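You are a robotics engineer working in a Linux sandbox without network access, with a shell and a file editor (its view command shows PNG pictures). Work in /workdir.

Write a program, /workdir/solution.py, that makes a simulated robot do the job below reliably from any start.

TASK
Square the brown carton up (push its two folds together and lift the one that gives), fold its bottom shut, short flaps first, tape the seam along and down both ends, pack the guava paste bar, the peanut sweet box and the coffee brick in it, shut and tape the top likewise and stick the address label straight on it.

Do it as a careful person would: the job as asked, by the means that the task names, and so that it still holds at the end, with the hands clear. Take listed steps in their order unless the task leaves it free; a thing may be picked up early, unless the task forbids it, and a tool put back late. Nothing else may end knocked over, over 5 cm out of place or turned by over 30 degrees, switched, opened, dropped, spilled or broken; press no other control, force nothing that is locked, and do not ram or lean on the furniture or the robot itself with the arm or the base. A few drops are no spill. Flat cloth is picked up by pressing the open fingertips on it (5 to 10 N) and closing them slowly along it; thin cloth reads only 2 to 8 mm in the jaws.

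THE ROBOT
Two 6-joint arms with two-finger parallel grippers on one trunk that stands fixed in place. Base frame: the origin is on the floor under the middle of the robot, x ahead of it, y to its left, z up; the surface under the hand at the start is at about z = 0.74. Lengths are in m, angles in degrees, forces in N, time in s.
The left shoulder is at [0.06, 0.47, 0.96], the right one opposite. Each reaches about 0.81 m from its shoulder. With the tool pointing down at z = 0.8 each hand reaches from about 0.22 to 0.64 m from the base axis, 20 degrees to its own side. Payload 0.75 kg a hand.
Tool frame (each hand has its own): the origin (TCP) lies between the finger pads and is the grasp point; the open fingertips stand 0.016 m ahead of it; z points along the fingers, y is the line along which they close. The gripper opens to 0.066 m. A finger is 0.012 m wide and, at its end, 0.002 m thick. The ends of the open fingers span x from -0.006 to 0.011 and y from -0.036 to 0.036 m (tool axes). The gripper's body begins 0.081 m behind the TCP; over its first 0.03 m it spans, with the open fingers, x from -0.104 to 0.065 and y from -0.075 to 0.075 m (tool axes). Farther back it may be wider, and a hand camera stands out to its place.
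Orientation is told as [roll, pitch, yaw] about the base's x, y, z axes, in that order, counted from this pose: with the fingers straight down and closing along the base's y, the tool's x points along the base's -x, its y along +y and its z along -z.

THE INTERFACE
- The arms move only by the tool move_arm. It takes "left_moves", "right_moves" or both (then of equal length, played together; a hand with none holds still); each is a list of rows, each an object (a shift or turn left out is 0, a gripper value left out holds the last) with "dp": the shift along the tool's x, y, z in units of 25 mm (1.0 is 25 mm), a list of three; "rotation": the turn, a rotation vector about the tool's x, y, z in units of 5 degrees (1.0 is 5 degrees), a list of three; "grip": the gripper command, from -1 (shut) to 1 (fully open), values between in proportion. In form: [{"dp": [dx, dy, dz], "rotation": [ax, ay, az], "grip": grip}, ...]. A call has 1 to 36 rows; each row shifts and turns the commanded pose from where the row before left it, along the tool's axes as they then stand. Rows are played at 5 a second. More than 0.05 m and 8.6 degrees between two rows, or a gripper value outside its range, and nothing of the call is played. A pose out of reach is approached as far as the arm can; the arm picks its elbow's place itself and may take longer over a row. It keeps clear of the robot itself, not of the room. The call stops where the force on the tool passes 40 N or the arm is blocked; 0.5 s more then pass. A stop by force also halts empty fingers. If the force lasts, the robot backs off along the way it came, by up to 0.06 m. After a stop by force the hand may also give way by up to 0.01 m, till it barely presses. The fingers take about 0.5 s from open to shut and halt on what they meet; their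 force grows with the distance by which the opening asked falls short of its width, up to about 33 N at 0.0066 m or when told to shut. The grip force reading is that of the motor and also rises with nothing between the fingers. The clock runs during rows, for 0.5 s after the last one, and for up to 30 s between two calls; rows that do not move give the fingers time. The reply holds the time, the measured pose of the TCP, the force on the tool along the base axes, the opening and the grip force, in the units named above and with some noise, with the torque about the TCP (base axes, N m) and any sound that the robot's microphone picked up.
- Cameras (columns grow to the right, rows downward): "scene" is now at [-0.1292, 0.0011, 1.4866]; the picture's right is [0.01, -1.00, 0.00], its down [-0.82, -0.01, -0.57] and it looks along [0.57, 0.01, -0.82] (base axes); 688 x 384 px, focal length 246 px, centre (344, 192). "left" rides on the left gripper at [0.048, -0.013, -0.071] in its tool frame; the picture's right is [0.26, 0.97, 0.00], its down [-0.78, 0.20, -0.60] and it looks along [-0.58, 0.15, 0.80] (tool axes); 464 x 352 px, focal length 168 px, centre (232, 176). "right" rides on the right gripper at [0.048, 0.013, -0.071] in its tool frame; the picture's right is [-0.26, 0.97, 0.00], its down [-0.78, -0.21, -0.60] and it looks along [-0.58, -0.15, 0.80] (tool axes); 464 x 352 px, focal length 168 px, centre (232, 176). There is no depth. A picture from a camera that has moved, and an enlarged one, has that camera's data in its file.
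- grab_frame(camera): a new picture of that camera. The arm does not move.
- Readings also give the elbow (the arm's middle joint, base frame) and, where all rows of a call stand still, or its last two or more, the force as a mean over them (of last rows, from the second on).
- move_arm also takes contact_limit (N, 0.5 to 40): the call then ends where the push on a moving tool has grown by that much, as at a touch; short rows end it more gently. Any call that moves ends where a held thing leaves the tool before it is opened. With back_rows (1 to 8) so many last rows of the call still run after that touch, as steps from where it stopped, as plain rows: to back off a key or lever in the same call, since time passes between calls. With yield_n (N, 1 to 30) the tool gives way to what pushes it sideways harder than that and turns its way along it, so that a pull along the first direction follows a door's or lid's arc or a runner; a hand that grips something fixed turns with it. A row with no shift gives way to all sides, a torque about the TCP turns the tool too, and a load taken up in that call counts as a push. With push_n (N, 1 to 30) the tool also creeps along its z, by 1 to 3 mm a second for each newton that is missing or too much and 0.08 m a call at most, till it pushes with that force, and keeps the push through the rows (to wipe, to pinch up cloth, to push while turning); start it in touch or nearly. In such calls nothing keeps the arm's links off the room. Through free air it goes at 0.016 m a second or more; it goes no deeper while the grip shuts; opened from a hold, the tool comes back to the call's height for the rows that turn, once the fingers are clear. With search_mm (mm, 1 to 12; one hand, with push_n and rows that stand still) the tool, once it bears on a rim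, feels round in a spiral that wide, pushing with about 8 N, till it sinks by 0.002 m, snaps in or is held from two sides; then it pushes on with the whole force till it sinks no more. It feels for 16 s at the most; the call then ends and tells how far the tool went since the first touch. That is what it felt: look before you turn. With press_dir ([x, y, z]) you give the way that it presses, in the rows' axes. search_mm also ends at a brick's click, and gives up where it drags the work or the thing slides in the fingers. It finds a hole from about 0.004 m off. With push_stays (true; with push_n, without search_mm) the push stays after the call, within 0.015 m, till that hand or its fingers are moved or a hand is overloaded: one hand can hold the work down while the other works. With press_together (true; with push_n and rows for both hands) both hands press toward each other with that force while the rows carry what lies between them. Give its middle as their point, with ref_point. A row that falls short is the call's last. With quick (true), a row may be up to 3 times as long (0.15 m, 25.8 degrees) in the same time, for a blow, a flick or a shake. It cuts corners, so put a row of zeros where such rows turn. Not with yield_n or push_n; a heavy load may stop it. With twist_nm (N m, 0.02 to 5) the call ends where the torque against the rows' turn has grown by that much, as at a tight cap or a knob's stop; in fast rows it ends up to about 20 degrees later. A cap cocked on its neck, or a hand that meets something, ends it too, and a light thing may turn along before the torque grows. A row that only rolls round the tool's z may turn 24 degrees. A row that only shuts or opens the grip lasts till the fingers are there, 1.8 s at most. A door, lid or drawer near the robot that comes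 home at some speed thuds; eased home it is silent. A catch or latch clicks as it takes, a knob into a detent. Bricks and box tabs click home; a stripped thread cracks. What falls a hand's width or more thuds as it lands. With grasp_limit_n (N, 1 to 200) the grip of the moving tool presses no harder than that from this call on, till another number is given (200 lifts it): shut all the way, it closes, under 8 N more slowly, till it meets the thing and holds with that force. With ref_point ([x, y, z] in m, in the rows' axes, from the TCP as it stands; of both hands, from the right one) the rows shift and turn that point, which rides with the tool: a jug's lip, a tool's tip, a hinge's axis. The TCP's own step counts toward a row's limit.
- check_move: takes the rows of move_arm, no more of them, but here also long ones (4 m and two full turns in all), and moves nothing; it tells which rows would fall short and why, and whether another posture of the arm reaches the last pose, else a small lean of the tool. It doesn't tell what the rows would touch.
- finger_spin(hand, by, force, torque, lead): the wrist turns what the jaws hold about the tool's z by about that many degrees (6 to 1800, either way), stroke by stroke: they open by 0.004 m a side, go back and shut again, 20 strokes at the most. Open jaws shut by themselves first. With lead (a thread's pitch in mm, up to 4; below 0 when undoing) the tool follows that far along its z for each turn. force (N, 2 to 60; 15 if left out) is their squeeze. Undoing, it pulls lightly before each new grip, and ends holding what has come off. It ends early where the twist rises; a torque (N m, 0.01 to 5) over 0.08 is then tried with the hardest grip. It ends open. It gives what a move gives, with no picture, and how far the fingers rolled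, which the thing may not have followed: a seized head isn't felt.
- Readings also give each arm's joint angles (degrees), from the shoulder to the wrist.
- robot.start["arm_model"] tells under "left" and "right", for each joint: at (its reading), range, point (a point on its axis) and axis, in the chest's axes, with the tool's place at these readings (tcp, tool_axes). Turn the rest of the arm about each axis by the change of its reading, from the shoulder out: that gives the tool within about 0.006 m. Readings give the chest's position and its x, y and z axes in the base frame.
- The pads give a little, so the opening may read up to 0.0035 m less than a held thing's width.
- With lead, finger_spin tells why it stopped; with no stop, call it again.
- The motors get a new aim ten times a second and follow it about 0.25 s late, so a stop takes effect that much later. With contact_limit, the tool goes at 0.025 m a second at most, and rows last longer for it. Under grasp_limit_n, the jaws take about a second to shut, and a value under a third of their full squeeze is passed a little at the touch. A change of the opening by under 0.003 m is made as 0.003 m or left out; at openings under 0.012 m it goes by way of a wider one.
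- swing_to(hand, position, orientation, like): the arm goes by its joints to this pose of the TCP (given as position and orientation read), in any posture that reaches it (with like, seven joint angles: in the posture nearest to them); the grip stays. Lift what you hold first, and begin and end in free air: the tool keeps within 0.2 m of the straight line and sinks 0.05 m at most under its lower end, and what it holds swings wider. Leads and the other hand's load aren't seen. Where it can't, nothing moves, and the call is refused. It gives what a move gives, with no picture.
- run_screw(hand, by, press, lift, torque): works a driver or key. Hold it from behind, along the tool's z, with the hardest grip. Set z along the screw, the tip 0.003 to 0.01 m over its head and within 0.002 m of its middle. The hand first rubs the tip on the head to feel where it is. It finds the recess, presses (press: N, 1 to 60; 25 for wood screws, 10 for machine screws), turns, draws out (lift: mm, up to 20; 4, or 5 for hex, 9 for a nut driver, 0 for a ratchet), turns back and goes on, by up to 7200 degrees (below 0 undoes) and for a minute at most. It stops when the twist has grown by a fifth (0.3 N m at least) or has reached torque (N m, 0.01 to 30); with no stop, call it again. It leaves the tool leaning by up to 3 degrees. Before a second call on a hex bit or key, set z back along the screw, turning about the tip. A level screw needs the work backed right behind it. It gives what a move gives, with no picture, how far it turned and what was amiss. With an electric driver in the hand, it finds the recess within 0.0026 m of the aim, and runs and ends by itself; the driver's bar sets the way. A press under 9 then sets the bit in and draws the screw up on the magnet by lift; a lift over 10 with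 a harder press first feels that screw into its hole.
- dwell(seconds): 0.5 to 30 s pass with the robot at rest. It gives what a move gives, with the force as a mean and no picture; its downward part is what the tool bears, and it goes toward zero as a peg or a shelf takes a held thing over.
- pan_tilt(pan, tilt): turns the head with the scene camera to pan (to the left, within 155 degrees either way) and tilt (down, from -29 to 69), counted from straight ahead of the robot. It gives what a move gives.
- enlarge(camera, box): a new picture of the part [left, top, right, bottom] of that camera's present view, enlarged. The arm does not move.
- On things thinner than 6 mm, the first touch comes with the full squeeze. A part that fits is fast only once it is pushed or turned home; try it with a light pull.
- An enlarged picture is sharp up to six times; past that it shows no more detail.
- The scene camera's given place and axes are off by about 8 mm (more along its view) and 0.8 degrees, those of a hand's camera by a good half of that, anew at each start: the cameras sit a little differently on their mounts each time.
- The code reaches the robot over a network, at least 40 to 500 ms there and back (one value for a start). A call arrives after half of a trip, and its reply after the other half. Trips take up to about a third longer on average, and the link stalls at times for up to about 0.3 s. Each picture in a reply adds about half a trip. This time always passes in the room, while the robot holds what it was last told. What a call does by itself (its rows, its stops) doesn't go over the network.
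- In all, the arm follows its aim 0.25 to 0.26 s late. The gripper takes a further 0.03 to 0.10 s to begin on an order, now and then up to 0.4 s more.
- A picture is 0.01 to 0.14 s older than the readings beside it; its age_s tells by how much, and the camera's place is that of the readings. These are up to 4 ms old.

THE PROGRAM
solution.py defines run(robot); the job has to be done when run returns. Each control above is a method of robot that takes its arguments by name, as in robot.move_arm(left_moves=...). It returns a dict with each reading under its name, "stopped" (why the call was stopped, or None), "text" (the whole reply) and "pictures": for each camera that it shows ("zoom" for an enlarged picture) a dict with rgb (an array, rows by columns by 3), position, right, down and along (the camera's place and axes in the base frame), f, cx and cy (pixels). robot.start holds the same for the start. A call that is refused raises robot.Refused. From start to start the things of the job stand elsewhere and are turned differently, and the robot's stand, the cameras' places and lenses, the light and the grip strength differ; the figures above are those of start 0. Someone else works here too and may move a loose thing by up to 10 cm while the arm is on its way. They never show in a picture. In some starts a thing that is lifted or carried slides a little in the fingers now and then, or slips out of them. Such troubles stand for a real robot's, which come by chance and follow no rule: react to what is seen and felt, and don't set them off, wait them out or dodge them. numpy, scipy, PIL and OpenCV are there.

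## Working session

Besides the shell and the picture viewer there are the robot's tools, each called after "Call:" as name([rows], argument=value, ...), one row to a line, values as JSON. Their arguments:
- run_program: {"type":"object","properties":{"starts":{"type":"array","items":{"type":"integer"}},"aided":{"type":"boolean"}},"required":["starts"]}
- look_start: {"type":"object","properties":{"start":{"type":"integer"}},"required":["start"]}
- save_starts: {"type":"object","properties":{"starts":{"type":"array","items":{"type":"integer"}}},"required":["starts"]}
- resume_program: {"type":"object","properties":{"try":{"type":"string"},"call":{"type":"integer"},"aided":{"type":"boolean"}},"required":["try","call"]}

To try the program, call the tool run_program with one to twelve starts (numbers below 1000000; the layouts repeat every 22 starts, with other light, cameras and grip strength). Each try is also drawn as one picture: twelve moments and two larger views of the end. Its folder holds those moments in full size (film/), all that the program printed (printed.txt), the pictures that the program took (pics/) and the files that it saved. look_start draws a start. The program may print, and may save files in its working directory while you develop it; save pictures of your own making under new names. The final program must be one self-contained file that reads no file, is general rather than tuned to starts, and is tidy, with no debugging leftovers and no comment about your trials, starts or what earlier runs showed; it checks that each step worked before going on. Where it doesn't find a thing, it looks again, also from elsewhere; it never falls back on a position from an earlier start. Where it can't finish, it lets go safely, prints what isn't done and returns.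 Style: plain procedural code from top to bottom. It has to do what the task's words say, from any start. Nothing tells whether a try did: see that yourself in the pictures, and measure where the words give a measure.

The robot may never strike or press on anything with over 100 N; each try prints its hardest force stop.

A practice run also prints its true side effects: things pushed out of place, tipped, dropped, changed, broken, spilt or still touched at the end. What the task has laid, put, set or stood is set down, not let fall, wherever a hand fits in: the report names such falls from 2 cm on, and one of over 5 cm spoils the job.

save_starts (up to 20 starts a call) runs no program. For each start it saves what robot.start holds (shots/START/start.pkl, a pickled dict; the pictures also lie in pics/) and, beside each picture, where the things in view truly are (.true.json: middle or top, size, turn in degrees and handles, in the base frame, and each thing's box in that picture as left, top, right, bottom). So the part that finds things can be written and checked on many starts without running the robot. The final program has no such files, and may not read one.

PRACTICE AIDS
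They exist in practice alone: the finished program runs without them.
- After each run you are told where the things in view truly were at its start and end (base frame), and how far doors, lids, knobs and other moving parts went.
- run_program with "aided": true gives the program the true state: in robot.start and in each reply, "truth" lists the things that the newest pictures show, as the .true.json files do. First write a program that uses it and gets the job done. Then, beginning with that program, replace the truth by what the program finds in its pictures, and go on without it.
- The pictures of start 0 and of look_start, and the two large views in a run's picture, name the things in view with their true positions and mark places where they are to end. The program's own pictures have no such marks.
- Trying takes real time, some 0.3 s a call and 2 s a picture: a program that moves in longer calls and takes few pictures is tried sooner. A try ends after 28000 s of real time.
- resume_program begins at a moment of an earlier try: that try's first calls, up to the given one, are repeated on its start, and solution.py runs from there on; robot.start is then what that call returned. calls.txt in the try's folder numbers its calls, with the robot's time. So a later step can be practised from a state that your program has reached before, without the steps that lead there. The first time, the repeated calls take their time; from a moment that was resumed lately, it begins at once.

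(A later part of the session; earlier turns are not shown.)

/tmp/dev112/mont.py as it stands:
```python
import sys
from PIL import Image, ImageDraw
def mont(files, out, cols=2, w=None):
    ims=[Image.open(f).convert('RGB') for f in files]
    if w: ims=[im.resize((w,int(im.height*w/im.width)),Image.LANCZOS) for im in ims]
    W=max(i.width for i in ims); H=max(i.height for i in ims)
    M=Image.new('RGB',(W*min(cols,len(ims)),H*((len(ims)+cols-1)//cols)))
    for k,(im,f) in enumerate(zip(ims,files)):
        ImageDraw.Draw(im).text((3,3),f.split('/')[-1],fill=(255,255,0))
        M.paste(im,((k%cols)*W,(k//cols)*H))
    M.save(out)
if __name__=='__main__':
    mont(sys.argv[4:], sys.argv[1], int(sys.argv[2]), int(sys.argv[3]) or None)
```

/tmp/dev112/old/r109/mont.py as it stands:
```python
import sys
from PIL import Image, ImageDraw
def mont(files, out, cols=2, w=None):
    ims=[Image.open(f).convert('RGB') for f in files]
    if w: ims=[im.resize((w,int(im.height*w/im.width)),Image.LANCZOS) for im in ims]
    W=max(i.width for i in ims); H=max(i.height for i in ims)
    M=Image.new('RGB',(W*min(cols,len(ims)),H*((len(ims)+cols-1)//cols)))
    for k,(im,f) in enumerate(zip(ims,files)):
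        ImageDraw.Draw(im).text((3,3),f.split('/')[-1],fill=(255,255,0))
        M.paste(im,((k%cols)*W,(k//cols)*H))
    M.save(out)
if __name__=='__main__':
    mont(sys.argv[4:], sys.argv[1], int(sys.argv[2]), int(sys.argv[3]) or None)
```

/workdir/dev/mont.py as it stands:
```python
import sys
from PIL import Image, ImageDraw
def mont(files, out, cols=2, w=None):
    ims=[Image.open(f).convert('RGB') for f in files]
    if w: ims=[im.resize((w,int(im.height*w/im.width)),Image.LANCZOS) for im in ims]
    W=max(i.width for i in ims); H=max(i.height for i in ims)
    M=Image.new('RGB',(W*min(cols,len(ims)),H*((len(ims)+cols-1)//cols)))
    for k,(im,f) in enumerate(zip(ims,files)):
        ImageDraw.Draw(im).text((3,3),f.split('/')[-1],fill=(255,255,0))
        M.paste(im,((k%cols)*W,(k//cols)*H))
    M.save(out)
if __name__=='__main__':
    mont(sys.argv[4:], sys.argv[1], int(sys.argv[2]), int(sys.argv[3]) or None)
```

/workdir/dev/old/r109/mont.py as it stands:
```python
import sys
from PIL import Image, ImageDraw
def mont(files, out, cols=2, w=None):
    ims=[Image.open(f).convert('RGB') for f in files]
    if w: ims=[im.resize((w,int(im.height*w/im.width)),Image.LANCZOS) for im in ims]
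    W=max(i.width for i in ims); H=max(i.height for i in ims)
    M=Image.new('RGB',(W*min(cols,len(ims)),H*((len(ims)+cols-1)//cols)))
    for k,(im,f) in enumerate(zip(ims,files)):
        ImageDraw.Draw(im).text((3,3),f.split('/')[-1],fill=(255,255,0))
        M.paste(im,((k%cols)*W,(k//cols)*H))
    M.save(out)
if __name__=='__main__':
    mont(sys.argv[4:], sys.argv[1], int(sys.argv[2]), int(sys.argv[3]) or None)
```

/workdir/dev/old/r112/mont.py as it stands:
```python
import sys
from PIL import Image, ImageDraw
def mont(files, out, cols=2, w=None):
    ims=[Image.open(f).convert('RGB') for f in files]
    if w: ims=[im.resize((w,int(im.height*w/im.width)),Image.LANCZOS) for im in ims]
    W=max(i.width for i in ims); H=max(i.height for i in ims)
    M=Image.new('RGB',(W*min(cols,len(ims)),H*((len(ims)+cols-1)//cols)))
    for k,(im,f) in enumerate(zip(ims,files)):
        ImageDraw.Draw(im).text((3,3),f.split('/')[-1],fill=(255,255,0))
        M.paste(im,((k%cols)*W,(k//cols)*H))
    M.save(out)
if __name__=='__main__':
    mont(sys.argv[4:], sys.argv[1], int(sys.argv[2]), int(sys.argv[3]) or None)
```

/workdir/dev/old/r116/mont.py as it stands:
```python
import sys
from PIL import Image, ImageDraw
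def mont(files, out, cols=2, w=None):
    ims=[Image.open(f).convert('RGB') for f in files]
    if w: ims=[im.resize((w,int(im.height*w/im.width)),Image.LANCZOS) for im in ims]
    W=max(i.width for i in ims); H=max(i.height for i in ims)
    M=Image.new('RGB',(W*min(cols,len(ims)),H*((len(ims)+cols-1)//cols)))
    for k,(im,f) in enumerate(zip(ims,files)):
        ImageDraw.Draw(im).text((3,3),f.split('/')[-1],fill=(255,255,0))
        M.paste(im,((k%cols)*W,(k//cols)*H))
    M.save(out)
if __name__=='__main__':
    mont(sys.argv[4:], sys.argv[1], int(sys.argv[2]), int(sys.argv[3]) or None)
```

Call:
run_program(starts=[0,1,2,3,4,5,6,7])

```text
start 0: the program ran to its end; ended at 469 s after 344 calls; force stops 1, the hardest at 40 N; side effects: yd gun is still touched; picture: runs/167_start0/film.png
truly, at the start (base frame, m): guava paste bar middle [0.307, 0.355, 0.759], turned 1.0 degrees; brown carton inside top [0.405, 0.11, 0.828], turned -90.0 degrees; peanut sweet box middle [0.461, 0.325, 0.759], turned -27.0 degrees; coffee brick middle [0.645, 0.319, 0.761], turned 19.0 degrees; address label middle [0.525, -0.43, 0.815], turned -90.0 degrees; brown carton back bottom flap middle [0.356, -0.06, 0.752], turned to 0.0 degrees (shut 90.0, open 0.0); brown carton front bottom flap middle [0.356, 0.11, 0.742], turned to 0.0 degrees (shut 90.0, open 0.0); brown carton left wall middle [0.45, 0.145, 0.749], turned to 2.0 degrees (shut 90.0, open 0.0); brown carton left bottom flap middle [0.36, 0.145, 0.749], turned to 0.0 degrees (shut 90.0, open 0.0); brown carton back wall middle [0.45, -0.06, 0.752], turned to 178.0 degrees (shut 90.0, open 0.0); brown carton left top flap middle [0.54, 0.145, 0.749], turned to 0.0 degrees (shut 90.0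, open 0.0); brown carton front top flap middle [0.544, 0.11, 0.742], turned to 0.0 degrees (shut 90.0, open 0.0); brown carton back top flap middle [0.544, -0.06, 0.752], turned to 0.0 degrees (shut 90.0, open 0.0); red tape gun middle [0.449, -0.276, 0.769], turned 2.0 degrees
truly, at the end (base frame, m): brown carton middle [0.351, -0.106, 0.876], turned -30.0 degrees; guava paste bar middle [0.307, 0.355, 0.759], turned 1.0 degrees; peanut sweet box middle [0.461, 0.325, 0.759], turned -27.0 degrees; coffee brick middle [0.645, 0.319, 0.761], turned 19.0 degrees; address label middle [0.525, -0.43, 0.815], turned -90.0 degrees; red tape gun middle [0.616, -0.332, 0.767], turned 168.0 degrees; label feeder middle [0.551, -0.43, 0.777], turned -90.0 degrees; brown carton right top flap middle [0.498, -0.09, 0.787], turned to 0.7 degrees (shut 90.0, open 0.0); brown carton right bottom flap middle [0.461, -0.069, 0.925], turned to 88.2 degrees (shut 90.0, open 0.0); brown carton front top flap middle [0.351, -0.105, 0.783], turned to 1.0 degrees (shut 90.0, open 0.0); leaflet middle [0.819, 0.01, 0.873], turned -90.0 degrees; brown carton front bottom flap middle [0.368, -0.076, 0.954], turned to 52.3 degrees (shut 90.0, open 0.0)
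truly, parts that move: brown carton back bottom flap turns from 90 (shut) to 0 (open) degrees: 0 at the start, 0 to 90.3 on the way, 52.4 at the end; brown carton front bottom flap turns from 90 (shut) to 0 (open) degrees: 0 at the start, -0.1 to 90.3 on the way, 52.3 at the end; brown carton left wall turns from 90 (shut) to 0 (open) degrees: 2 at the start, 2 to 135 on the way, 90.9 at the end; brown carton left bottom flap turns from 90 (shut) to 0 (open) degrees: 0 at the start, 0 to 144.1 on the way, 88.2 at the end; brown carton back wall turns from 90 (shut) to 0 (open) degrees: 178 at the start, 45 to 178 on the way, 89.1 at the end; brown carton left top flap turns from 90 (shut) to 0 (open) degrees: 0 at the start, 0 to 0.1 on the way, 0.1 at the end; brown carton front top flap turns from 90 (shut) to 0 (open) degrees: 0 at the start, 0 to 3.3 on the way, 1 at the end; brown carton back top flap turns from 90 (shut) to 0 (open) degrees: 0 at the start, -0.9 to 1.1 on the way, 0.7 at the end
TROUBLE #92 118s a move was cut short (stopped in row 4 (right hand): the force on the tool passed its limit at 40 N (the readings are from after the stop)) | square:913 open_up:886
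TROUBLE #118 151s the carton's corner is not between the fingers | square:913 open_up:890
TROUBLE #145 186s the carton's corner is not between the fingers | square:913 open_up:890
ALL DONE 379s
drop at 0.78 call 272
dropped, call 276
TROUBLE #276 401s dropped | tape:1432 dropping:1838
fetch [  0.5827  -0.3292 164.8973] 180
hold (20, 12) [ 0.7038 -0.3795  0.769 ] [ 9. 63. 43. -5. 54. 15.]
TROUBLE #290 417s a move was cut short (stopped in row 12 (right hand): the held thing left the tool) | tape:1425 fetch_gun:1292
fetch [  0.6187  -0.3361 170.7101] 180
hold (0, 0) [ 0.7443 -0.3739  0.769 ] [ 8. 76. 16.  0. 89. 17.]
TROUBLE #302 427s something was moved while the hand was on its way | tape:1425 fetch_gun:1284 stays:751
fetch [  0.6193  -0.3375 169.1713] 180
hold (0, 0) [ 0.7438 -0.3786  0.769 ] [ 8. 76. 16.  0. 89. 18.]
TROUBLE #316 441s something was moved while the hand was on its way | tape:1425 fetch_gun:1284 stays:751
fetch [  0.6183  -0.3369 169.3189] 180
hold (0, 0) [ 0.7429 -0.3777  0.769 ] [ 8. 76. 16.  0. 89. 18.]
TROUBLE #330 455s something was moved while the hand was on its way | tape:1425 fetch_gun:1284 stays:751
fetch [  0.6196  -0.3366 169.5019] 180
hold (0, 0) [ 0.7443 -0.377   0.769 ] [ 8. 76. 16.  0. 89. 18.]
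ABORT step 5 Trouble('something was moved while the hand was on its way') tape:1425 fetch_gun:1284 stays:751

start 1: the program ran to its end; ended at 507 s after 291 calls; force stops 0; side effects: none; picture: runs/167_start1/film.png
truly, at the start (base frame, m): brown carton middle [0.5, 0.06, 0.742], turned -90.0 degrees; guava paste bar middle [0.355, 0.343, 0.759], turned 89.0 degrees; brown carton inside top [0.455, 0.06, 0.828], turned -90.0 degrees; peanut sweet box middle [0.623, 0.376, 0.759], turned -100.0 degrees; coffee brick middle [0.682, 0.245, 0.761], turned 6.0 degrees; address label middle [0.575, -0.48, 0.815], turned -90.0 degrees; brown carton left bottom flap middle [0.41, 0.095, 0.749], turned to 0.0 degrees (shut 90.0, open 0.0); brown carton left wall middle [0.5, 0.095, 0.749], turned to 2.0 degrees (shut 90.0, open 0.0); brown carton front bottom flap middle [0.406, 0.06, 0.742], turned to 0.0 degrees (shut 90.0, open 0.0); brown carton back bottom flap middle [0.406, -0.11, 0.752], turned to 0.0 degrees (shut 90.0, open 0.0); brown carton left top flap middle [0.59, 0.095, 0.749], turned to 0.0 degrees (shut 90.0, open 0.0); brown carton back wall middle [0.5, -0.11, 0.752], turned to 178.0 degrees (shut 90.0, open 0.0); brown carton front top flap middle [0.594, 0.06, 0.742], turned to 0.0 degrees (shut 90.0, open 0.0)
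truly, at the end (base frame, m): brown carton middle [0.351, -0.11, 0.876], turned -30.0 degrees; guava paste bar middle [0.355, 0.343, 0.759], turned 89.0 degrees; brown carton inside top [0.394, -0.035, 0.921], turned -30.0 degrees; peanut sweet box middle [0.623, 0.376, 0.759], turned -100.0 degrees; coffee brick middle [0.682, 0.245, 0.761], turned 6.0 degrees; address label middle [0.575, -0.48, 0.815], turned -90.0 degrees; label feeder middle [0.601, -0.48, 0.777], turned -90.0 degrees; red tape gun middle [0.501, -0.327, 0.769], turned 0.0 degrees
truly, parts that move: brown carton left bottom flap turns from 90 (shut) to 0 (open) degrees: 0 at the start, 0 to 141.5 on the way, 90.5 at the end; brown carton left wall turns from 90 (shut) to 0 (open) degrees: 2 at the start, 2 to 135 on the way, 90.2 at the end; brown carton front bottom flap turns from 90 (shut) to 0 (open) degrees: 0 at the start, 0 to 90.3 on the way, 90.2 at the end; brown carton back bottom flap turns from 90 (shut) to 0 (open) degrees: 0 at the start, 0 to 90.3 on the way, 90.3 at the end; brown carton left top flap turns from 90 (shut) to 0 (open) degrees: 0 at the start, 0 to 0 on the way, -0 at the end; brown carton back wall turns from 90 (shut) to 0 (open) degrees: 178 at the start, 45 to 178 on the way, 89.8 at the end; brown carton front top flap turns from 90 (shut) to 0 (open) degrees: 0 at the start, 0 to 2.3 on the way, 1.6 at the end; brown carton right wall turns from 90 (shut) to 0 (open) degrees: 2 at the start, 2 to 135 on the way, 90.2 at the end
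ALL DONE 311s
drop at 0.13 call 192
dropped, call 196
TROUBLE #196 335s dropped | tape:1432 dropping:1838
fetch [ 0.4488 -0.3334  5.2757] 0
ALL DONE 506s

start 2: the program ran to its end; ended at 500 s after 296 calls; force stops 0; side effects: none; picture: runs/167_start2/film.png
truly, at the start (base frame, m): brown carton middle [0.357, 0.129, 0.742], turned -83.0 degrees; guava paste bar middle [0.324, 0.401, 0.759], turned 149.0 degrees; brown carton inside top [0.313, 0.124, 0.828], turned -83.0 degrees; peanut sweet box middle [0.45, 0.343, 0.759], turned -88.0 degrees; coffee brick middle [0.685, 0.3, 0.761], turned 19.0 degrees; address label middle [0.424, -0.438, 0.815], turned -117.0 degrees; brown carton back wall middle [0.378, -0.039, 0.752], turned to 178.0 degrees (shut 90.0, open 0.0); brown carton back bottom flap middle [0.285, -0.05, 0.752], turned to 0.0 degrees (shut 90.0, open 0.0); brown carton back top flap middle [0.471, -0.028, 0.752], turned to 0.0 degrees (shut 90.0, open 0.0); brown carton front bottom flap middle [0.264, 0.118, 0.742], turned to 0.0 degrees (shut 90.0, open 0.0); brown carton left wall middle [0.353, 0.164, 0.749], turned to 2.0 degrees (shut 90.0, open 0.0); brown carton left bottom flap middle [0.264, 0.153, 0.749], turned to 0.0 degrees (shut 90.0, open 0.0); brown carton front top flap middle [0.451, 0.141, 0.742], turned to 0.0 degrees (shut 90.0, open 0.0); brown carton left top flap middle [0.442, 0.175, 0.749], turned to 0.0 degrees (shut 90.0, open 0.0); red tape gun middle [0.434, -0.256, 0.769], turned -5.0 degrees; leaflet middle [0.74, -0.115, 0.873], turned -94.0 degrees
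truly, at the end (base frame, m): brown carton middle [0.36, -0.107, 0.876], turned -30.0 degrees; guava paste bar middle [0.324, 0.401, 0.759], turned 149.0 degrees; brown carton inside top [0.404, -0.032, 0.921], turned -30.0 degrees; peanut sweet box middle [0.45, 0.343, 0.759], turned -88.0 degrees; coffee brick middle [0.685, 0.3, 0.761], turned 19.0 degrees; address label middle [0.424, -0.438, 0.815], turned -117.0 degrees; label feeder middle [0.447, -0.449, 0.777], turned -117.0 degrees; red tape gun middle [0.442, -0.255, 0.769], turned -6.0 degrees
truly, parts that move: brown carton back wall turns from 90 (shut) to 0 (open) degrees: 178 at the start, 45 to 178 on the way, 89.9 at the end; brown carton back bottom flap turns from 90 (shut) to 0 (open) degrees: 0 at the start, 0 to 90.4 on the way, 90.3 at the end; brown carton back top flap turns from 90 (shut) to 0 (open) degrees: 0 at the start, -1.4 to 1.7 on the way, -0.2 at the end; brown carton front bottom flap turns from 90 (shut) to 0 (open) degrees: 0 at the start, 0 to 90.3 on the way, 90.2 at the end; brown carton left wall turns from 90 (shut) to 0 (open) degrees: 2 at the start, 2 to 135 on the way, 90.1 at the end; brown carton left bottom flap turns from 90 (shut) to 0 (open) degrees: 0 at the start, 0 to 142.4 on the way, 90.9 at the end; brown carton front top flap turns from 90 (shut) to 0 (open) degrees: 0 at the start, 0 to 5.4 on the way, 2.3 at the end; brown carton left top flap turns from 90 (shut) to 0 (open) degrees: 0 at the start, 0 to 1 on the way, 1 at the end
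ALL DONE 304s
drop at 0.24 call 191
dropped, call 195
TROUBLE #195 326s dropped | tape:1432 dropping:1838
fetch [  0.3908  -0.2461 -31.0988] 0
ALL DONE 500s

start 3: the program ran to its end; ended at 492 s after 336 calls; force stops 1, the hardest at 40 N; side effects: none; picture: runs/167_start3/film.png
truly, at the start (base frame, m): brown carton middle [0.436, 0.11, 0.742], turned -96.0 degrees; guava paste bar middle [0.385, 0.406, 0.759], turned 57.0 degrees; brown carton inside top [0.391, 0.114, 0.828], turned -96.0 degrees; peanut sweet box middle [0.532, 0.4, 0.759], turned -79.0 degrees; coffee brick middle [0.676, 0.302, 0.761], turned 1.0 degrees; address label middle [0.487, -0.466, 0.815], turned -85.0 degrees; brown carton back bottom flap middle [0.325, -0.05, 0.752], turned to 0.0 degrees (shut 90.0, open 0.0); brown carton back wall middle [0.418, -0.059, 0.752], turned to 178.0 degrees (shut 90.0, open 0.0); brown carton front bottom flap middle [0.342, 0.119, 0.742], turned to 0.0 degrees (shut 90.0, open 0.0); brown carton back top flap middle [0.512, -0.069, 0.752], turned to 0.0 degrees (shut 90.0, open 0.0); brown carton left bottom flap middle [0.35, 0.154, 0.749], turned to 0.0 degrees (shut 90.0, open 0.0); brown carton left wall middle [0.439, 0.145, 0.749], turned to 2.0 degrees (shut 90.0, open 0.0); brown carton front top flap middle [0.529, 0.1, 0.742], turned to 0.0 degrees (shut 90.0, open 0.0); brown carton left top flap middle [0.529, 0.135, 0.749], turned to 0.0 degrees (shut 90.0, open 0.0); red tape gun middle [0.556, -0.304, 0.769], turned 4.0 degrees
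truly, at the end (base frame, m): brown carton middle [0.352, -0.109, 0.876], turned -31.0 degrees; guava paste bar middle [0.385, 0.406, 0.759], turned 57.0 degrees; peanut sweet box middle [0.532, 0.4, 0.759], turned -79.0 degrees; coffee brick middle [0.676, 0.302, 0.761], turned 1.0 degrees; address label middle [0.488, -0.466, 0.815], turned -85.0 degrees; red tape gun middle [0.596, -0.358, 0.767], turned 169.0 degrees; label feeder middle [0.513, -0.464, 0.777], turned -85.0 degrees; brown carton right top flap middle [0.501, -0.096, 0.787], turned to 0.3 degrees (shut 90.0, open 0.0); brown carton right bottom flap middle [0.464, -0.074, 0.925], turned to 87.7 degrees (shut 90.0, open 0.0); brown carton front top flap middle [0.353, -0.108, 0.783], turned to 1.4 degrees (shut 90.0, open 0.0)
truly, parts that move: brown carton back bottom flap turns from 90 (shut) to 0 (open) degrees: 0 at the start, 0 to 90.3 on the way, 52.4 at the end; brown carton back wall turns from 90 (shut) to 0 (open) degrees: 178 at the start, 45 to 178 on the way, 89.8 at the end; brown carton front bottom flap turns from 90 (shut) to 0 (open) degrees: 0 at the start, 0 to 90.3 on the way, 52.4 at the end; brown carton back top flap turns from 90 (shut) to 0 (open) degrees: 0 at the start, -1.7 to 1.2 on the way, 0.2 at the end; brown carton left bottom flap turns from 90 (shut) to 0 (open) degrees: 0 at the start, -0.1 to 144 on the way, 87.7 at the end; brown carton left wall turns from 90 (shut) to 0 (open) degrees: 2 at the start, 2 to 135 on the way, 90.2 at the end; brown carton front top flap turns from 90 (shut) to 0 (open) degrees: 0 at the start, 0 to 1.8 on the way, 1.4 at the end; brown carton left top flap turns from 90 (shut) to 0 (open) degrees: 0 at the start, -0.6 to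 0 on the way, -0.5 at the end
TROUBLE #68 102s a move was cut short (stopped in row 3 (right hand): the force on the tool passed its limit at 40 N (the readings are from after the stop)) | square:913 open_up:879
ALL DONE 331s
drop at 0.74 call 211
dropped, call 215
TROUBLE #215 358s dropped | tape:1432 dropping:1838
fetch [   0.5985   -0.3451 -185.9121] 180
hold (0, 0) [ 0.726  -0.3754  0.769 ] [ 8. 76. 16.  0. 89. 14.]
TROUBLE #225 368s something was moved while the hand was on its way | tape:1425 fetch_gun:1284 stays:751
fetch [  0.6007  -0.3597 173.2482] 180
hold (0, 0) [ 0.7278 -0.3918  0.769 ] [ 7. 76. 16.  0. 89. 13.]
TROUBLE #251 398s something was moved while the hand was on its way | tape:1425 fetch_gun:1284 stays:751
fetch [  0.6008  -0.3584 172.671 ] 180
hold (0, 0) [ 0.7276 -0.3918  0.769 ] [ 7. 76. 16.  0. 89. 14.]
TROUBLE #278 428s something was moved while the hand was on its way | tape:1425 fetch_gun:1284 stays:751
fetch [  0.6003  -0.358  172.9399] 180
hold (0, 0) [ 0.7272 -0.3909  0.769 ] [ 7. 76. 16.  0. 89. 14.]
TROUBLE #307 460s something was moved while the hand was on its way | tape:1425 fetch_gun:1284 stays:751
fetch [  0.6002  -0.358  172.7677] 180
hold (0, 0) [ 0.7271 -0.3912  0.769 ] [ 7. 76. 16.  0. 89. 14.]
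ABORT step 5 Trouble('something was moved while the hand was on its way') tape:1425 fetch_gun:1284 stays:751

start 4: the program ran to its end; ended at 406 s after 356 calls; force stops 0; side effects: none; picture: runs/167_start4/film.png
truly, at the start (base frame, m): guava paste bar middle [0.325, 0.411, 0.759], turned 55.0 degrees; brown carton inside top [0.389, 0.145, 0.828], turned -94.0 degrees; peanut sweet box middle [0.444, 0.364, 0.759], turned -106.0 degrees; coffee brick middle [0.563, 0.363, 0.761], turned 105.0 degrees; address label middle [0.525, -0.43, 0.815], turned -90.0 degrees; brown carton back bottom flap middle [0.329, -0.021, 0.752], turned to 0.0 degrees (shut 90.0, open 0.0); brown carton back wall middle [0.422, -0.027, 0.752], turned to 178.0 degrees (shut 90.0, open 0.0); brown carton front bottom flap middle [0.34, 0.148, 0.742], turned to 0.0 degrees (shut 90.0, open 0.0); brown carton left bottom flap middle [0.346, 0.183, 0.749], turned to 0.0 degrees (shut 90.0, open 0.0); brown carton left wall middle [0.435, 0.177, 0.749], turned to 2.0 degrees (shut 90.0, open 0.0); brown carton back top flap middle [0.516, -0.033, 0.752], turned to 0.0 degrees (shut 90.0, open 0.0); brown carton left top flap middle [0.525, 0.172, 0.749], turned to 0.0 degrees (shut 90.0, open 0.0); red tape gun middle [0.449, -0.276, 0.769], turned 2.0 degrees; brown carton front top flap middle [0.527, 0.136, 0.742], turned to 0.0 degrees (shut 90.0, open 0.0)
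truly, at the end (base frame, m): brown carton middle [0.422, -0.056, 0.876], turned -5.0 degrees; guava paste bar middle [0.325, 0.411, 0.759], turned 55.0 degrees; brown carton inside top [0.43, 0.031, 0.921], turned -5.0 degrees; peanut sweet box middle [0.444, 0.364, 0.759], turned -106.0 degrees; coffee brick middle [0.563, 0.363, 0.761], turned 105.0 degrees; address label middle [0.525, -0.43, 0.815], turned -90.0 degrees; label feeder middle [0.551, -0.43, 0.777], turned -90.0 degrees
truly, parts that move: brown carton back bottom flap turns from 90 (shut) to 0 (open) degrees: 0 at the start, 0 to 90.3 on the way, 51.9 at the end; brown carton back wall turns from 90 (shut) to 0 (open) degrees: 178 at the start, 45 to 178 on the way, 91.4 at the end; brown carton front bottom flap turns from 90 (shut) to 0 (open) degrees: 0 at the start, 0 to 90.3 on the way, 51.9 at the end; brown carton left bottom flap turns from 90 (shut) to 0 (open) degrees: 0 at the start, 0 to 142.8 on the way, 88.5 at the end; brown carton left wall turns from 90 (shut) to 0 (open) degrees: 2 at the start, 2 to 135 on the way, 88.6 at the end; brown carton back top flap turns from 90 (shut) to 0 (open) degrees: 0 at the start, -1.2 to 1.7 on the way, 1.7 at the end; brown carton left top flap turns from 90 (shut) to 0 (open) degrees: 0 at the start, 0 to 0 on the way, 0 at the end; brown carton front top flap turns from 90 (shut) to 0 (open) degrees: 0 at the start, -0.4 to 2.2 on the way, -0.4 at the end
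ALL DONE 270s
drop at 0.55 call 192
dropped, call 196
TROUBLE #196 291s dropped | tape:1432 dropping:1838
TROUBLE #230 316s the tape gun is nowhere to be seen | tape:1425 fetch_gun:1273 find_gun:720 find:711
fetch [   0.846    -0.1641 -189.9724] 180
hold (0, 0) [ 0.9711 -0.2034  0.769 ] [16. 76. 16.  0. 88. 26.]
TROUBLE #260 336s something was moved while the hand was on its way | tape:1425 fetch_gun:1284 stays:751
TROUBLE #292 362s the tape gun is nowhere to be seen | tape:1425 fetch_gun:1273 find_gun:720 find:711
TROUBLE #324 384s the tape gun is nowhere to be seen | tape:1425 fetch_gun:1273 find_gun:720 find:711
ABORT step 5 Trouble('the tape gun is nowhere to be seen') tape:1425 fetch_gun:1273 find_gun:720 find:711

start 5: the program ran to its end; ended at 462 s after 316 calls; force stops 0; side effects: none; picture: runs/167_start5/film.png
truly, at the start (base frame, m): brown carton middle [0.386, 0.149, 0.742], turned -90.0 degrees; guava paste bar middle [0.328, 0.419, 0.759], turned 126.0 degrees; brown carton inside top [0.342, 0.149, 0.828], turned -90.0 degrees; peanut sweet box middle [0.555, 0.333, 0.759], turned -58.0 degrees; coffee brick middle [0.679, 0.294, 0.761], turned -110.0 degrees; address label middle [0.41, -0.486, 0.815], turned -89.0 degrees; brown carton left wall middle [0.386, 0.184, 0.749], turned to 2.0 degrees (shut 90.0, open 0.0); brown carton left top flap middle [0.476, 0.185, 0.749], turned to 0.0 degrees (shut 90.0, open 0.0); brown carton left bottom flap middle [0.296, 0.184, 0.749], turned to 0.0 degrees (shut 90.0, open 0.0); brown carton back bottom flap middle [0.293, -0.021, 0.752], turned to 0.0 degrees (shut 90.0, open 0.0); brown carton front top flap middle [0.48, 0.149, 0.742], turned to 0.0 degrees (shut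 90.0, open 0.0); brown carton back wall middle [0.387, -0.021, 0.752], turned to 178.0 degrees (shut 90.0, open 0.0); brown carton front bottom flap middle [0.293, 0.148, 0.742], turned to 0.0 degrees (shut 90.0, open 0.0); brown carton back top flap middle [0.481, -0.02, 0.752], turned to 0.0 degrees (shut 90.0, open 0.0)
truly, at the end (base frame, m): brown carton middle [0.365, -0.113, 0.876], turned -27.0 degrees; guava paste bar middle [0.328, 0.419, 0.759], turned 126.0 degrees; brown carton inside top [0.405, -0.036, 0.921], turned -27.0 degrees; peanut sweet box middle [0.555, 0.333, 0.759], turned -58.0 degrees; coffee brick middle [0.679, 0.294, 0.761], turned -110.0 degrees; address label middle [0.41, -0.486, 0.815], turned -89.0 degrees; label feeder middle [0.436, -0.485, 0.777], turned -89.0 degrees; red tape gun middle [0.499, -0.307, 0.769], turned -6.0 degrees
truly, parts that move: brown carton left wall turns from 90 (shut) to 0 (open) degrees: 2 at the start, 2 to 135 on the way, 90.9 at the end; brown carton left top flap turns from 90 (shut) to 0 (open) degrees: 0 at the start, 0 to 0 on the way, 0 at the end; brown carton left bottom flap turns from 90 (shut) to 0 (open) degrees: 0 at the start, 0 to 144 on the way, 90.7 at the end; brown carton back bottom flap turns from 90 (shut) to 0 (open) degrees: 0 at the start, -0.1 to 90.3 on the way, 90.3 at the end; brown carton front top flap turns from 90 (shut) to 0 (open) degrees: 0 at the start, 0 to 4.4 on the way, 0.6 at the end; brown carton back wall turns from 90 (shut) to 0 (open) degrees: 178 at the start, 45 to 178 on the way, 89.1 at the end; brown carton front bottom flap turns from 90 (shut) to 0 (open) degrees: 0 at the start, -1.4 to 90.3 on the way, 90.2 at the end; brown carton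 back top flap turns from 90 (shut) to 0 (open) degrees: 0 at the start, -2.6 to 0.8 on the way, 0.8 at the end
ALL DONE 264s
drop at 0.71 call 192
dropped, call 196
TROUBLE #196 285s dropped | tape:1432 dropping:1838
fetch [   0.5498   -0.3848 -186.4069] 180
hold (20, 0) [ 0.6771 -0.4162  0.769 ] [ 6. 55. 60. -6. 46. 16.]
ALL DONE 462s

start 6: the program ran to its end; ended at 425 s after 411 calls; force stops 0; side effects: none; picture: runs/167_start6/film.png
truly, at the start (base frame, m): brown carton middle [0.461, 0.108, 0.742], turned -82.0 degrees; guava paste bar middle [0.322, 0.361, 0.759], turned 90.0 degrees; brown carton inside top [0.417, 0.102, 0.828], turned -82.0 degrees; peanut sweet box middle [0.41, 0.406, 0.759], turned 96.0 degrees; coffee brick middle [0.54, 0.374, 0.761], turned 62.0 degrees; address label middle [0.533, -0.461, 0.815], turned -83.0 degrees; brown carton back bottom flap middle [0.392, -0.073, 0.752], turned to 0.0 degrees (shut 90.0, open 0.0); brown carton left bottom flap middle [0.367, 0.13, 0.749], turned to 0.0 degrees (shut 90.0, open 0.0); brown carton left wall middle [0.456, 0.143, 0.749], turned to 2.0 degrees (shut 90.0, open 0.0); brown carton front bottom flap middle [0.368, 0.095, 0.742], turned to 0.0 degrees (shut 90.0, open 0.0); brown carton back wall middle [0.485, -0.06, 0.752], turned to 178.0 degrees (shut 90.0, open 0.0); brown carton left top flap middle [0.545, 0.156, 0.749], turned to 0.0 degrees (shut 90.0, open 0.0); brown carton front top flap middle [0.554, 0.122, 0.742], turned to 0.0 degrees (shut 90.0, open 0.0); brown carton back top flap middle [0.578, -0.047, 0.752], turned to 0.0 degrees (shut 90.0, open 0.0); red tape gun middle [0.485, -0.266, 0.769], turned -11.0 degrees
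truly, at the end (base frame, m): brown carton middle [0.319, 0.083, 0.876], turned 2.0 degrees; guava paste bar middle [0.322, 0.361, 0.759], turned 90.0 degrees; brown carton inside top [0.316, 0.17, 0.921], turned 2.0 degrees; peanut sweet box middle [0.41, 0.406, 0.759], turned 96.0 degrees; coffee brick middle [0.54, 0.374, 0.761], turned 62.0 degrees; address label middle [0.533, -0.461, 0.815], turned -83.0 degrees; brown carton back bottom flap middle [0.32, 0.223, 0.954], turned to 51.9 degrees (shut 90.0, open 0.0); label feeder middle [0.559, -0.458, 0.777], turned -83.0 degrees; brown carton right bottom flap middle [0.397, 0.174, 0.924], turned to 88.9 degrees (shut 90.0, open 0.0); brown carton back top flap middle [0.319, 0.256, 0.783], turned to 0.8 degrees (shut 90.0, open 0.0); brown carton left bottom flap middle [0.24, 0.165, 0.924], turned to 88.9 degrees (shut 90.0, open 0.0); brown carton front bottom flap middle [0.318, 0.117, 0.954], turned to 51.7 degrees (shut 90.0, open 0.0)
truly, parts that move: brown carton back bottom flap turns from 90 (shut) to 0 (open) degrees: 0 at the start, 0 to 90.3 on the way, 51.9 at the end; brown carton left bottom flap turns from 90 (shut) to 0 (open) degrees: 0 at the start, 0 to 143.5 on the way, 88.9 at the end; brown carton left wall turns from 90 (shut) to 0 (open) degrees: 2 at the start, 2 to 135 on the way, 87.7 at the end; brown carton front bottom flap turns from 90 (shut) to 0 (open) degrees: 0 at the start, -0.7 to 90.3 on the way, 51.7 at the end; brown carton back wall turns from 90 (shut) to 0 (open) degrees: 178 at the start, 45 to 178 on the way, 92.3 at the end; brown carton left top flap turns from 90 (shut) to 0 (open) degrees: 0 at the start, 0 to 0 on the way, 0 at the end; brown carton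 front top flap turns from 90 (shut) to 0 (open) degrees: 0 at the start, -0.5 to 3.1 on the way, 0.3 at the end; brown carton back top flap turns from 90 (shut) to 0 (open) degrees: 0 at the start, -1.1 to 1.8 on the way, 0.8 at the end
TROUBLE #100 116s a move was cut short (stopped in row 1 (right hand): the arm was blocked (hand on something outside)) | square:913 open_up:879
ALL DONE 306s
drop at 0.32 call 244
dropped, call 248
TROUBLE #248 324s dropped | tape:1432 dropping:1838
TROUBLE #282 347s the tape gun is nowhere to be seen | tape:1425 fetch_gun:1273 find_gun:720 find:711
TROUBLE #314 366s the tape gun is nowhere to be seen | tape:1425 fetch_gun:1273 find_gun:720 find:711
TROUBLE #346 386s the tape gun is nowhere to be seen | tape:1425 fetch_gun:1273 find_gun:720 find:711
TROUBLE #379 405s the tape gun is nowhere to be seen | tape:1425 fetch_gun:1273 find_gun:720 find:711
ABORT step 5 Trouble('the tape gun is nowhere to be seen') tape:1425 fetch_gun:1273 find_gun:720 find:711

start 7: the program ran to its end; ended at 566 s after 332 calls; force stops 0; side effects: none; picture: runs/167_start7/film.png
truly, at the start (base frame, m): brown carton middle [0.45, 0.095, 0.742], turned -83.0 degrees; guava paste bar middle [0.316, 0.414, 0.759], turned 84.0 degrees; brown carton inside top [0.406, 0.09, 0.828], turned -83.0 degrees; peanut sweet box middle [0.42, 0.452, 0.759], turned 100.0 degrees; coffee brick middle [0.518, 0.393, 0.761], turned -95.0 degrees; address label middle [0.484, -0.43, 0.815], turned -83.0 degrees; brown carton back bottom flap middle [0.377, -0.085, 0.752], turned to 0.0 degrees (shut 90.0, open 0.0); brown carton back wall middle [0.47, -0.074, 0.752], turned to 178.0 degrees (shut 90.0, open 0.0); brown carton front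 bottom flap middle [0.357, 0.084, 0.742], turned to 0.0 degrees (shut 90.0, open 0.0); brown carton left bottom flap middle [0.357, 0.119, 0.749], turned to 0.0 degrees (shut 90.0, open 0.0); brown carton left wall middle [0.446, 0.13, 0.749], turned to 2.0 degrees (shut 90.0, open 0.0); brown carton back top flap middle [0.563, -0.063, 0.752], turned to 0.0 degrees (shut 90.0, open 0.0); brown carton front top flap middle [0.543, 0.106, 0.742], turned to 0.0 degrees (shut 90.0, open 0.0); brown carton left top flap middle [0.536, 0.14, 0.749], turned to 0.0 degrees (shut 90.0, open 0.0); red tape gun middle [0.496, -0.256, 0.769], turned -5.0 degrees; leaflet middle [0.742, 0.103, 0.873], turned -82.0 degrees
truly, at the end (base frame, m): brown carton middle [0.363, -0.108, 0.876], turned -31.0 degrees; guava paste bar middle [0.316, 0.414, 0.759], turned 84.0 degrees; brown carton inside top [0.407, -0.033, 0.921], turned -31.0 degrees; peanut sweet box middle [0.42, 0.452, 0.759], turned 100.0 degrees; coffee brick middle [0.518, 0.393, 0.761], turned -95.0 degrees; address label middle [0.484, -0.43, 0.815], turned -83.0 degrees; label feeder middle [0.51, -0.427, 0.777], turned -83.0 degrees; red tape gun middle [0.499, -0.254, 0.769], turned -5.0 degrees
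truly, parts that move: brown carton back bottom flap turns from 90 (shut) to 0 (open) degrees: 0 at the start, 0 to 90.3 on the way, 90.3 at the end; brown carton back wall turns from 90 (shut) to 0 (open) degrees: 178 at the start, 45 to 178 on the way, 89.5 at the end; brown carton front bottom flap turns from 90 (shut) to 0 (open) degrees: 0 at the start, 0 to 90.3 on the way, 90.2 at the end; brown carton left bottom flap turns from 90 (shut) to 0 (open) degrees: 0 at the start, 0 to 143.1 on the way, 90.6 at the end; brown carton left wall turns from 90 (shut) to 0 (open) degrees: 2 at the start, 2 to 135 on the way, 90.5 at the end; brown carton back top flap turns from 90 (shut) to 0 (open) degrees: 0 at the start, -1.2 to 1.9 on the way, 0.5 at the end; brown carton front top flap turns from 90 (shut) to 0 (open) degrees: 0 at the start, 0 to 2.9 on the way, 1.8 at the end; brown carton left top flap turns from 90 (shut) to 0 (open) degrees: 0 at the start, 0 to 0 on the way, 0 at the end
ALL DONE 334s
drop at 0.13 call 210
dropped, call 214
TROUBLE #214 356s dropped | tape:1432 dropping:1838
fetch [ 0.4161 -0.3067 12.4676] 0
hold (0, 0) [ 0.2928 -0.3514  0.769 ] [ 27.  13. 140.   0.  26.  15.]
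ALL DONE 565s
```

```bash
cd /workdir/dev; python3 mont.py /tmp/m.png 3 640 $(for s in 0 3 4 5 6 7; do ls ../runs/167_start$s/*dropped.png; done); ls ../runs/167_start4/ ../runs/167_start6 | head -80
```

```text
../runs/167_start4/:
calls.txt
film
film.png
log.txt
pics
printed.txt
s01_table.json
s01_table.png
s02_stand.json
s02_stand.png
s03_stays_red3.json
s03_stays_red3.png
s04_dropped.json
s04_dropped.png
s05_trouble.json
s05_trouble.png
s06_poor_red3.json
s06_poor_red3.png
s07_poor_red4.json
s07_poor_red4.png
s08_poor_red3.json
s08_poor_red3.png
s09_poor_red4.json
s09_poor_red4.png
s10_poor_red3.json
s10_poor_red3.png
s11_poor_red4.json
s11_poor_red4.png
s12_poor_red3.json
s12_poor_red3.png
s13_poor_red4.json
s13_poor_red4.png
s14_poor_red3.json
s14_poor_red3.png
s15_poor_red4.json
s15_poor_red4.png
s16_poor_red3.json
s16_poor_red3.png
s17_poor_red4.json
s17_poor_red4.png
s18_trouble.json
s18_trouble.png
s19_poor_red3.json
s19_poor_red3.png
s20_poor_red4.json
s20_poor_red4.png
s21_poor_red3.json
s21_poor_red3.png
s22_poor_red4.json
s22_poor_red4.png
s23_poor_red3.json
s23_poor_red3.png
s24_poor_red4.json
s24_poor_red4.png
s25_poor_red4.json
s25_poor_red4.png
s26_poor_red3.json
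s26_poor_red3.png
s27_poor_red3.json
s27_poor_red3.png
s28_poor_red4.json
s28_poor_red4.png
s29_poor_red4.json
s29_poor_red4.png
s30_poor_red4.json
s30_poor_red4.png
s31_poor_notblue4.json
s31_poor_notblue4.png
s32_trouble.json
s32_trouble.png
s33_poor_red3.json
s33_poor_red3.png
s34_poor_red4.json
s34_poor_red4.png
s35_poor_red3.json
s35_poor_red3.png
s36_poor_red4.json
s36_poor_red4.png
s37_poor_red3.json
```

View /tmp/m.png

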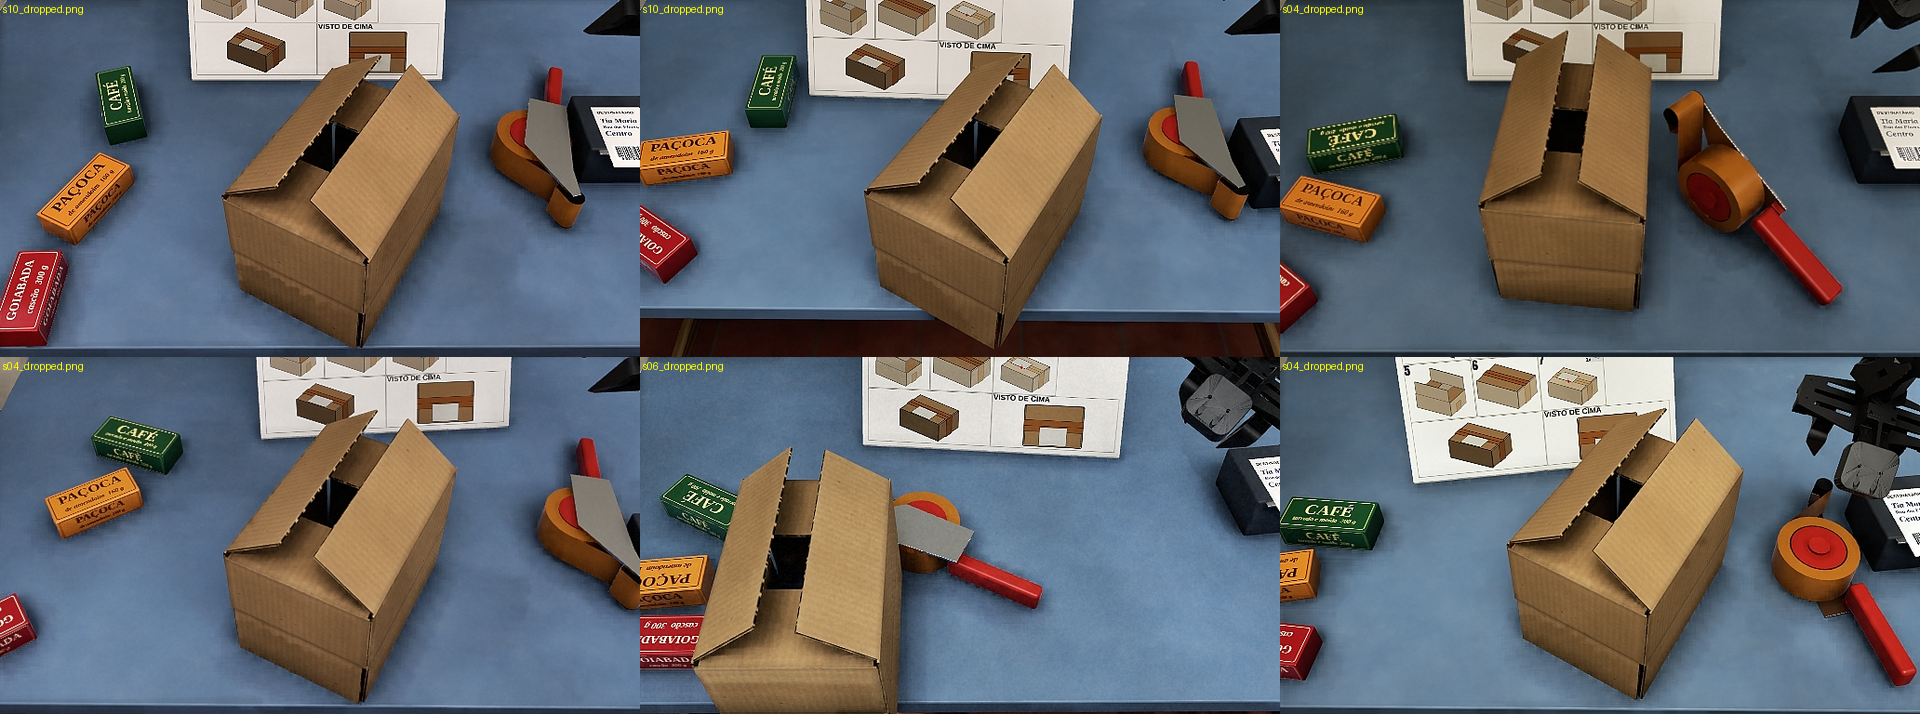

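```bash
cd /workdir/dev; grep -A32 "dropped, call" ../runs/167_start6/log.txt | cut -c1-150; grep -A16 "dropped, call" ../runs/167_start0/log.txt | cut -c1-150;  grep -l "held thing left" ../runs/*/calls.txt ../runs/*/printed.txt 2>/dev/null | tr '\n' ' '
```

```text
dropped, call 248
TROUBLE #248 324s dropped | tape:1432 dropping:1838
at 324s |l 383 528 1096 lag 3,-1,2 F3,0,1 |r 453 -280 999 lag -1,1,-5 F0,1,-4 w42.7  
   seen brown5 scene [324 168  92] moved [-76 196  30] vis 0.92 col 0.99 spilt 0.04
   seen red4 scene [707 -39 -22 178] moved [ 76 -34  -2  -2] vis 0.68 col 0.66 spilt 0.39
   seen red3 scene [831 -31 -88 -82] moved [222 -21 -38 -82] vis 0.05 col 0.00 spilt 0.00
   seen red4 scene [707 -42 -20 173] moved [ 76 -37   0  -7] vis 0.69 col 0.66 spilt 0.39
   seen red3 scene [827 -29 -89 -81] moved [217 -19 -39 -81] vis 0.05 col 0.00 spilt 0.00
   seen red3 right [ 555 -674   -1   43] moved [ 20 -30 -21  43] vis 0.36 col 0.64 spilt 0.06
   seen red4 right [ 534 -585   64  225] moved [-3 37 14 45] vis 0.38 col 0.60 spilt 0.27
   seen red3 right [ 623 -700   -1   32] moved [ 60 -56 -31  32] vis 0.39 col 0.68 spilt 0.21
   seen red4 right [ 702 -784  -28  281] moved [ 127 -149  -78  101] vis 0.14 col 0.95 spilt 0.14
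   seen red3 right [643 -28 -48 -32] moved [ 50 -23  12 -32] vis 0.08 col 0.93 spilt 0.07
   seen red4 right [652 -17 -29 180] moved [ 37 -14   1   0] vis 0.06 col 0.99 spilt 0.08
   seen red3 right [ 570 -774   18    4] moved [  98 -133  -12    4] vis 0.17 col 0.68 spilt 0.11
   seen red4 right [ 643 -890   33  198] moved [ 148 -244   -7   18] vis 0.12 col 0.99 spilt 0.56
TROUBLE #282 347s the tape gun is nowhere to be seen | tape:1425 fetch_gun:1273 find_gun:720 find:711
at 347s |l 383 529 1097 lag 3,-1,1 F2,1,-0 |r 386 -527 1097 lag -0,0,1 F-6,1,-4 w42.7  
   seen brown5 scene [325 168  92] moved [1 0 0] vis 0.87 col 0.98 spilt 0.04
   seen red4 scene [705 -41 -19 184] moved [ 74 -36   1   4] vis 0.69 col 0.65 spilt 0.40
   seen red3 scene [824 -31 -86 -69] moved [214 -21 -36 -69] vis 0.05 col 0.00 spilt 0.00
   seen red4 scene [706 -41 -19 174] moved [ 75 -36   1  -6] vis 0.69 col 0.65 spilt 0.40
   seen red3 scene [817 -30 -89 -61] moved [208 -19 -39 -61] vis 0.05 col 0.00 spilt 0.00
   seen red4 right [ 536 -583   62  128] moved [ -1  39  12 -52] vis 0.38 col 0.58 spilt 0.27
   seen red3 right [ 557 -648   15   -3] moved [23 -4 -5 -3] vis 0.34 col 0.60 spilt 0.02
   seen red3 right [ 619 -698    0   40] moved [ 46 -52 -30  40] vis 0.39 col 0.69 spilt 0.22
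   seen red4 right [ 705 -784  -28  264] moved [ 121 -147  -78   84] vis 0.13 col 0.98 spilt 0.24
   seen red4 right [645 -25 -33 202] moved [ 31 -23  -3  22] vis 0.06 col 0.97 spilt 0.16
   seen red3 right [628 -34 -54  10] moved [ 35 -30   6  10] vis 0.08 col 0.95 spilt 0.08
   seen red4 right [ 654 -953  -69  178] moved [ 192 -308 -119  178] vis 0.24 col 0.99 spilt 0.67
   seen red4 right [ 550 -795  -17  316] moved [  65 -152  -77  136] vis 0.13 col 0.95 spilt 0.56
TROUBLE #314 366s the tape gun is nowhere to be seen | tape:1425 fetch_gun:1273 find_gun:720 find:711
at 366s |l 382 529 1097 lag 4,-1,1 F1,-0,-1 |r 386 -528 1097 lag -0,1,1 F-5,1,-4 w42.7  
dropped, call 276
TROUBLE #276 401s dropped | tape:1432 dropping:1838
at 401s |l 384 528 1097 lag 2,-0,2 F3,1,1 |r 455 -284 1088 lag -2,0,-7 F0,-0,-3 w42.7  HEARD thud
   seen brown5 scene [399 -31  61] moved [0 0 0] vis 0.93 col 0.99 spilt 0.06
   seen red4 scene [ 582 -329  165  184] moved [ 1 10 -5  4] vis 0.82 col 0.92 spilt 0.05
   seen red4 scene [ 583 -329  165  187] moved [1 0 0 4] vis 0.82 col 0.92 spilt 0.04
fetch [  0.5827  -0.3292 164.8973] 180
hold (20, 12) [ 0.7038 -0.3795  0.769 ] [ 9. 63. 43. -5. 54. 15.]
   seen stays red4 right [ 571 -324  164] moved [-12   5  -1] vis 0.96 col 1.00 spilt 0.00
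gripped 412s |r 691 -375 769 lag 0,-3,0 F4,1,4 w23.5  
  stop: row 12 (right hand): the held thing left the tool
TROUBLE #290 417s a move was cut short (stopped in row 12 (right hand): the held thing left the tool) | tape:1425 fetch_gun:1292
at 417s |l 383 528 1097 lag 3,-0,1 F2,0,1 |r 670 -381 949 lag -1,-1,-15 F3,1,-4 w52.8  
   seen brown5 scene [399 -32  61] moved [0 0 0] vis 0.93 col 0.99 spilt 0.07
   seen red4 scene [ 619 -336  171  187] moved [-5  0  1  7] vis 0.71 col 0.93 spilt 0.05
   seen red4 scene [ 619 -336  171  191] moved [0 0 0 4] vis 0.71 col 0.93 spilt 0.05
fetch [  0.6187  -0.3361 170.7101] 180
../runs/052_start5/printed.txt ../runs/122_start15/printed.txt ../runs/122_start8/printed.txt ../runs/125_start41/printed.txt ../runs/125_start44/printed.txt ../runs/125_start45/printed.txt ../runs/125_start53/printed.txt ../runs/137_start45/printed.txt ../runs/145_start1004/printed.txt ../runs/145_start1016/printed.txt ../runs/147_start2002/printed.txt ../runs/147_start2004/printed.txt ../runs/147_start2011/printed.txt ../runs/147_start2012/printed.txt ../runs/152_start3010/printed.txt ../runs/167_start0/printed.txt 
```

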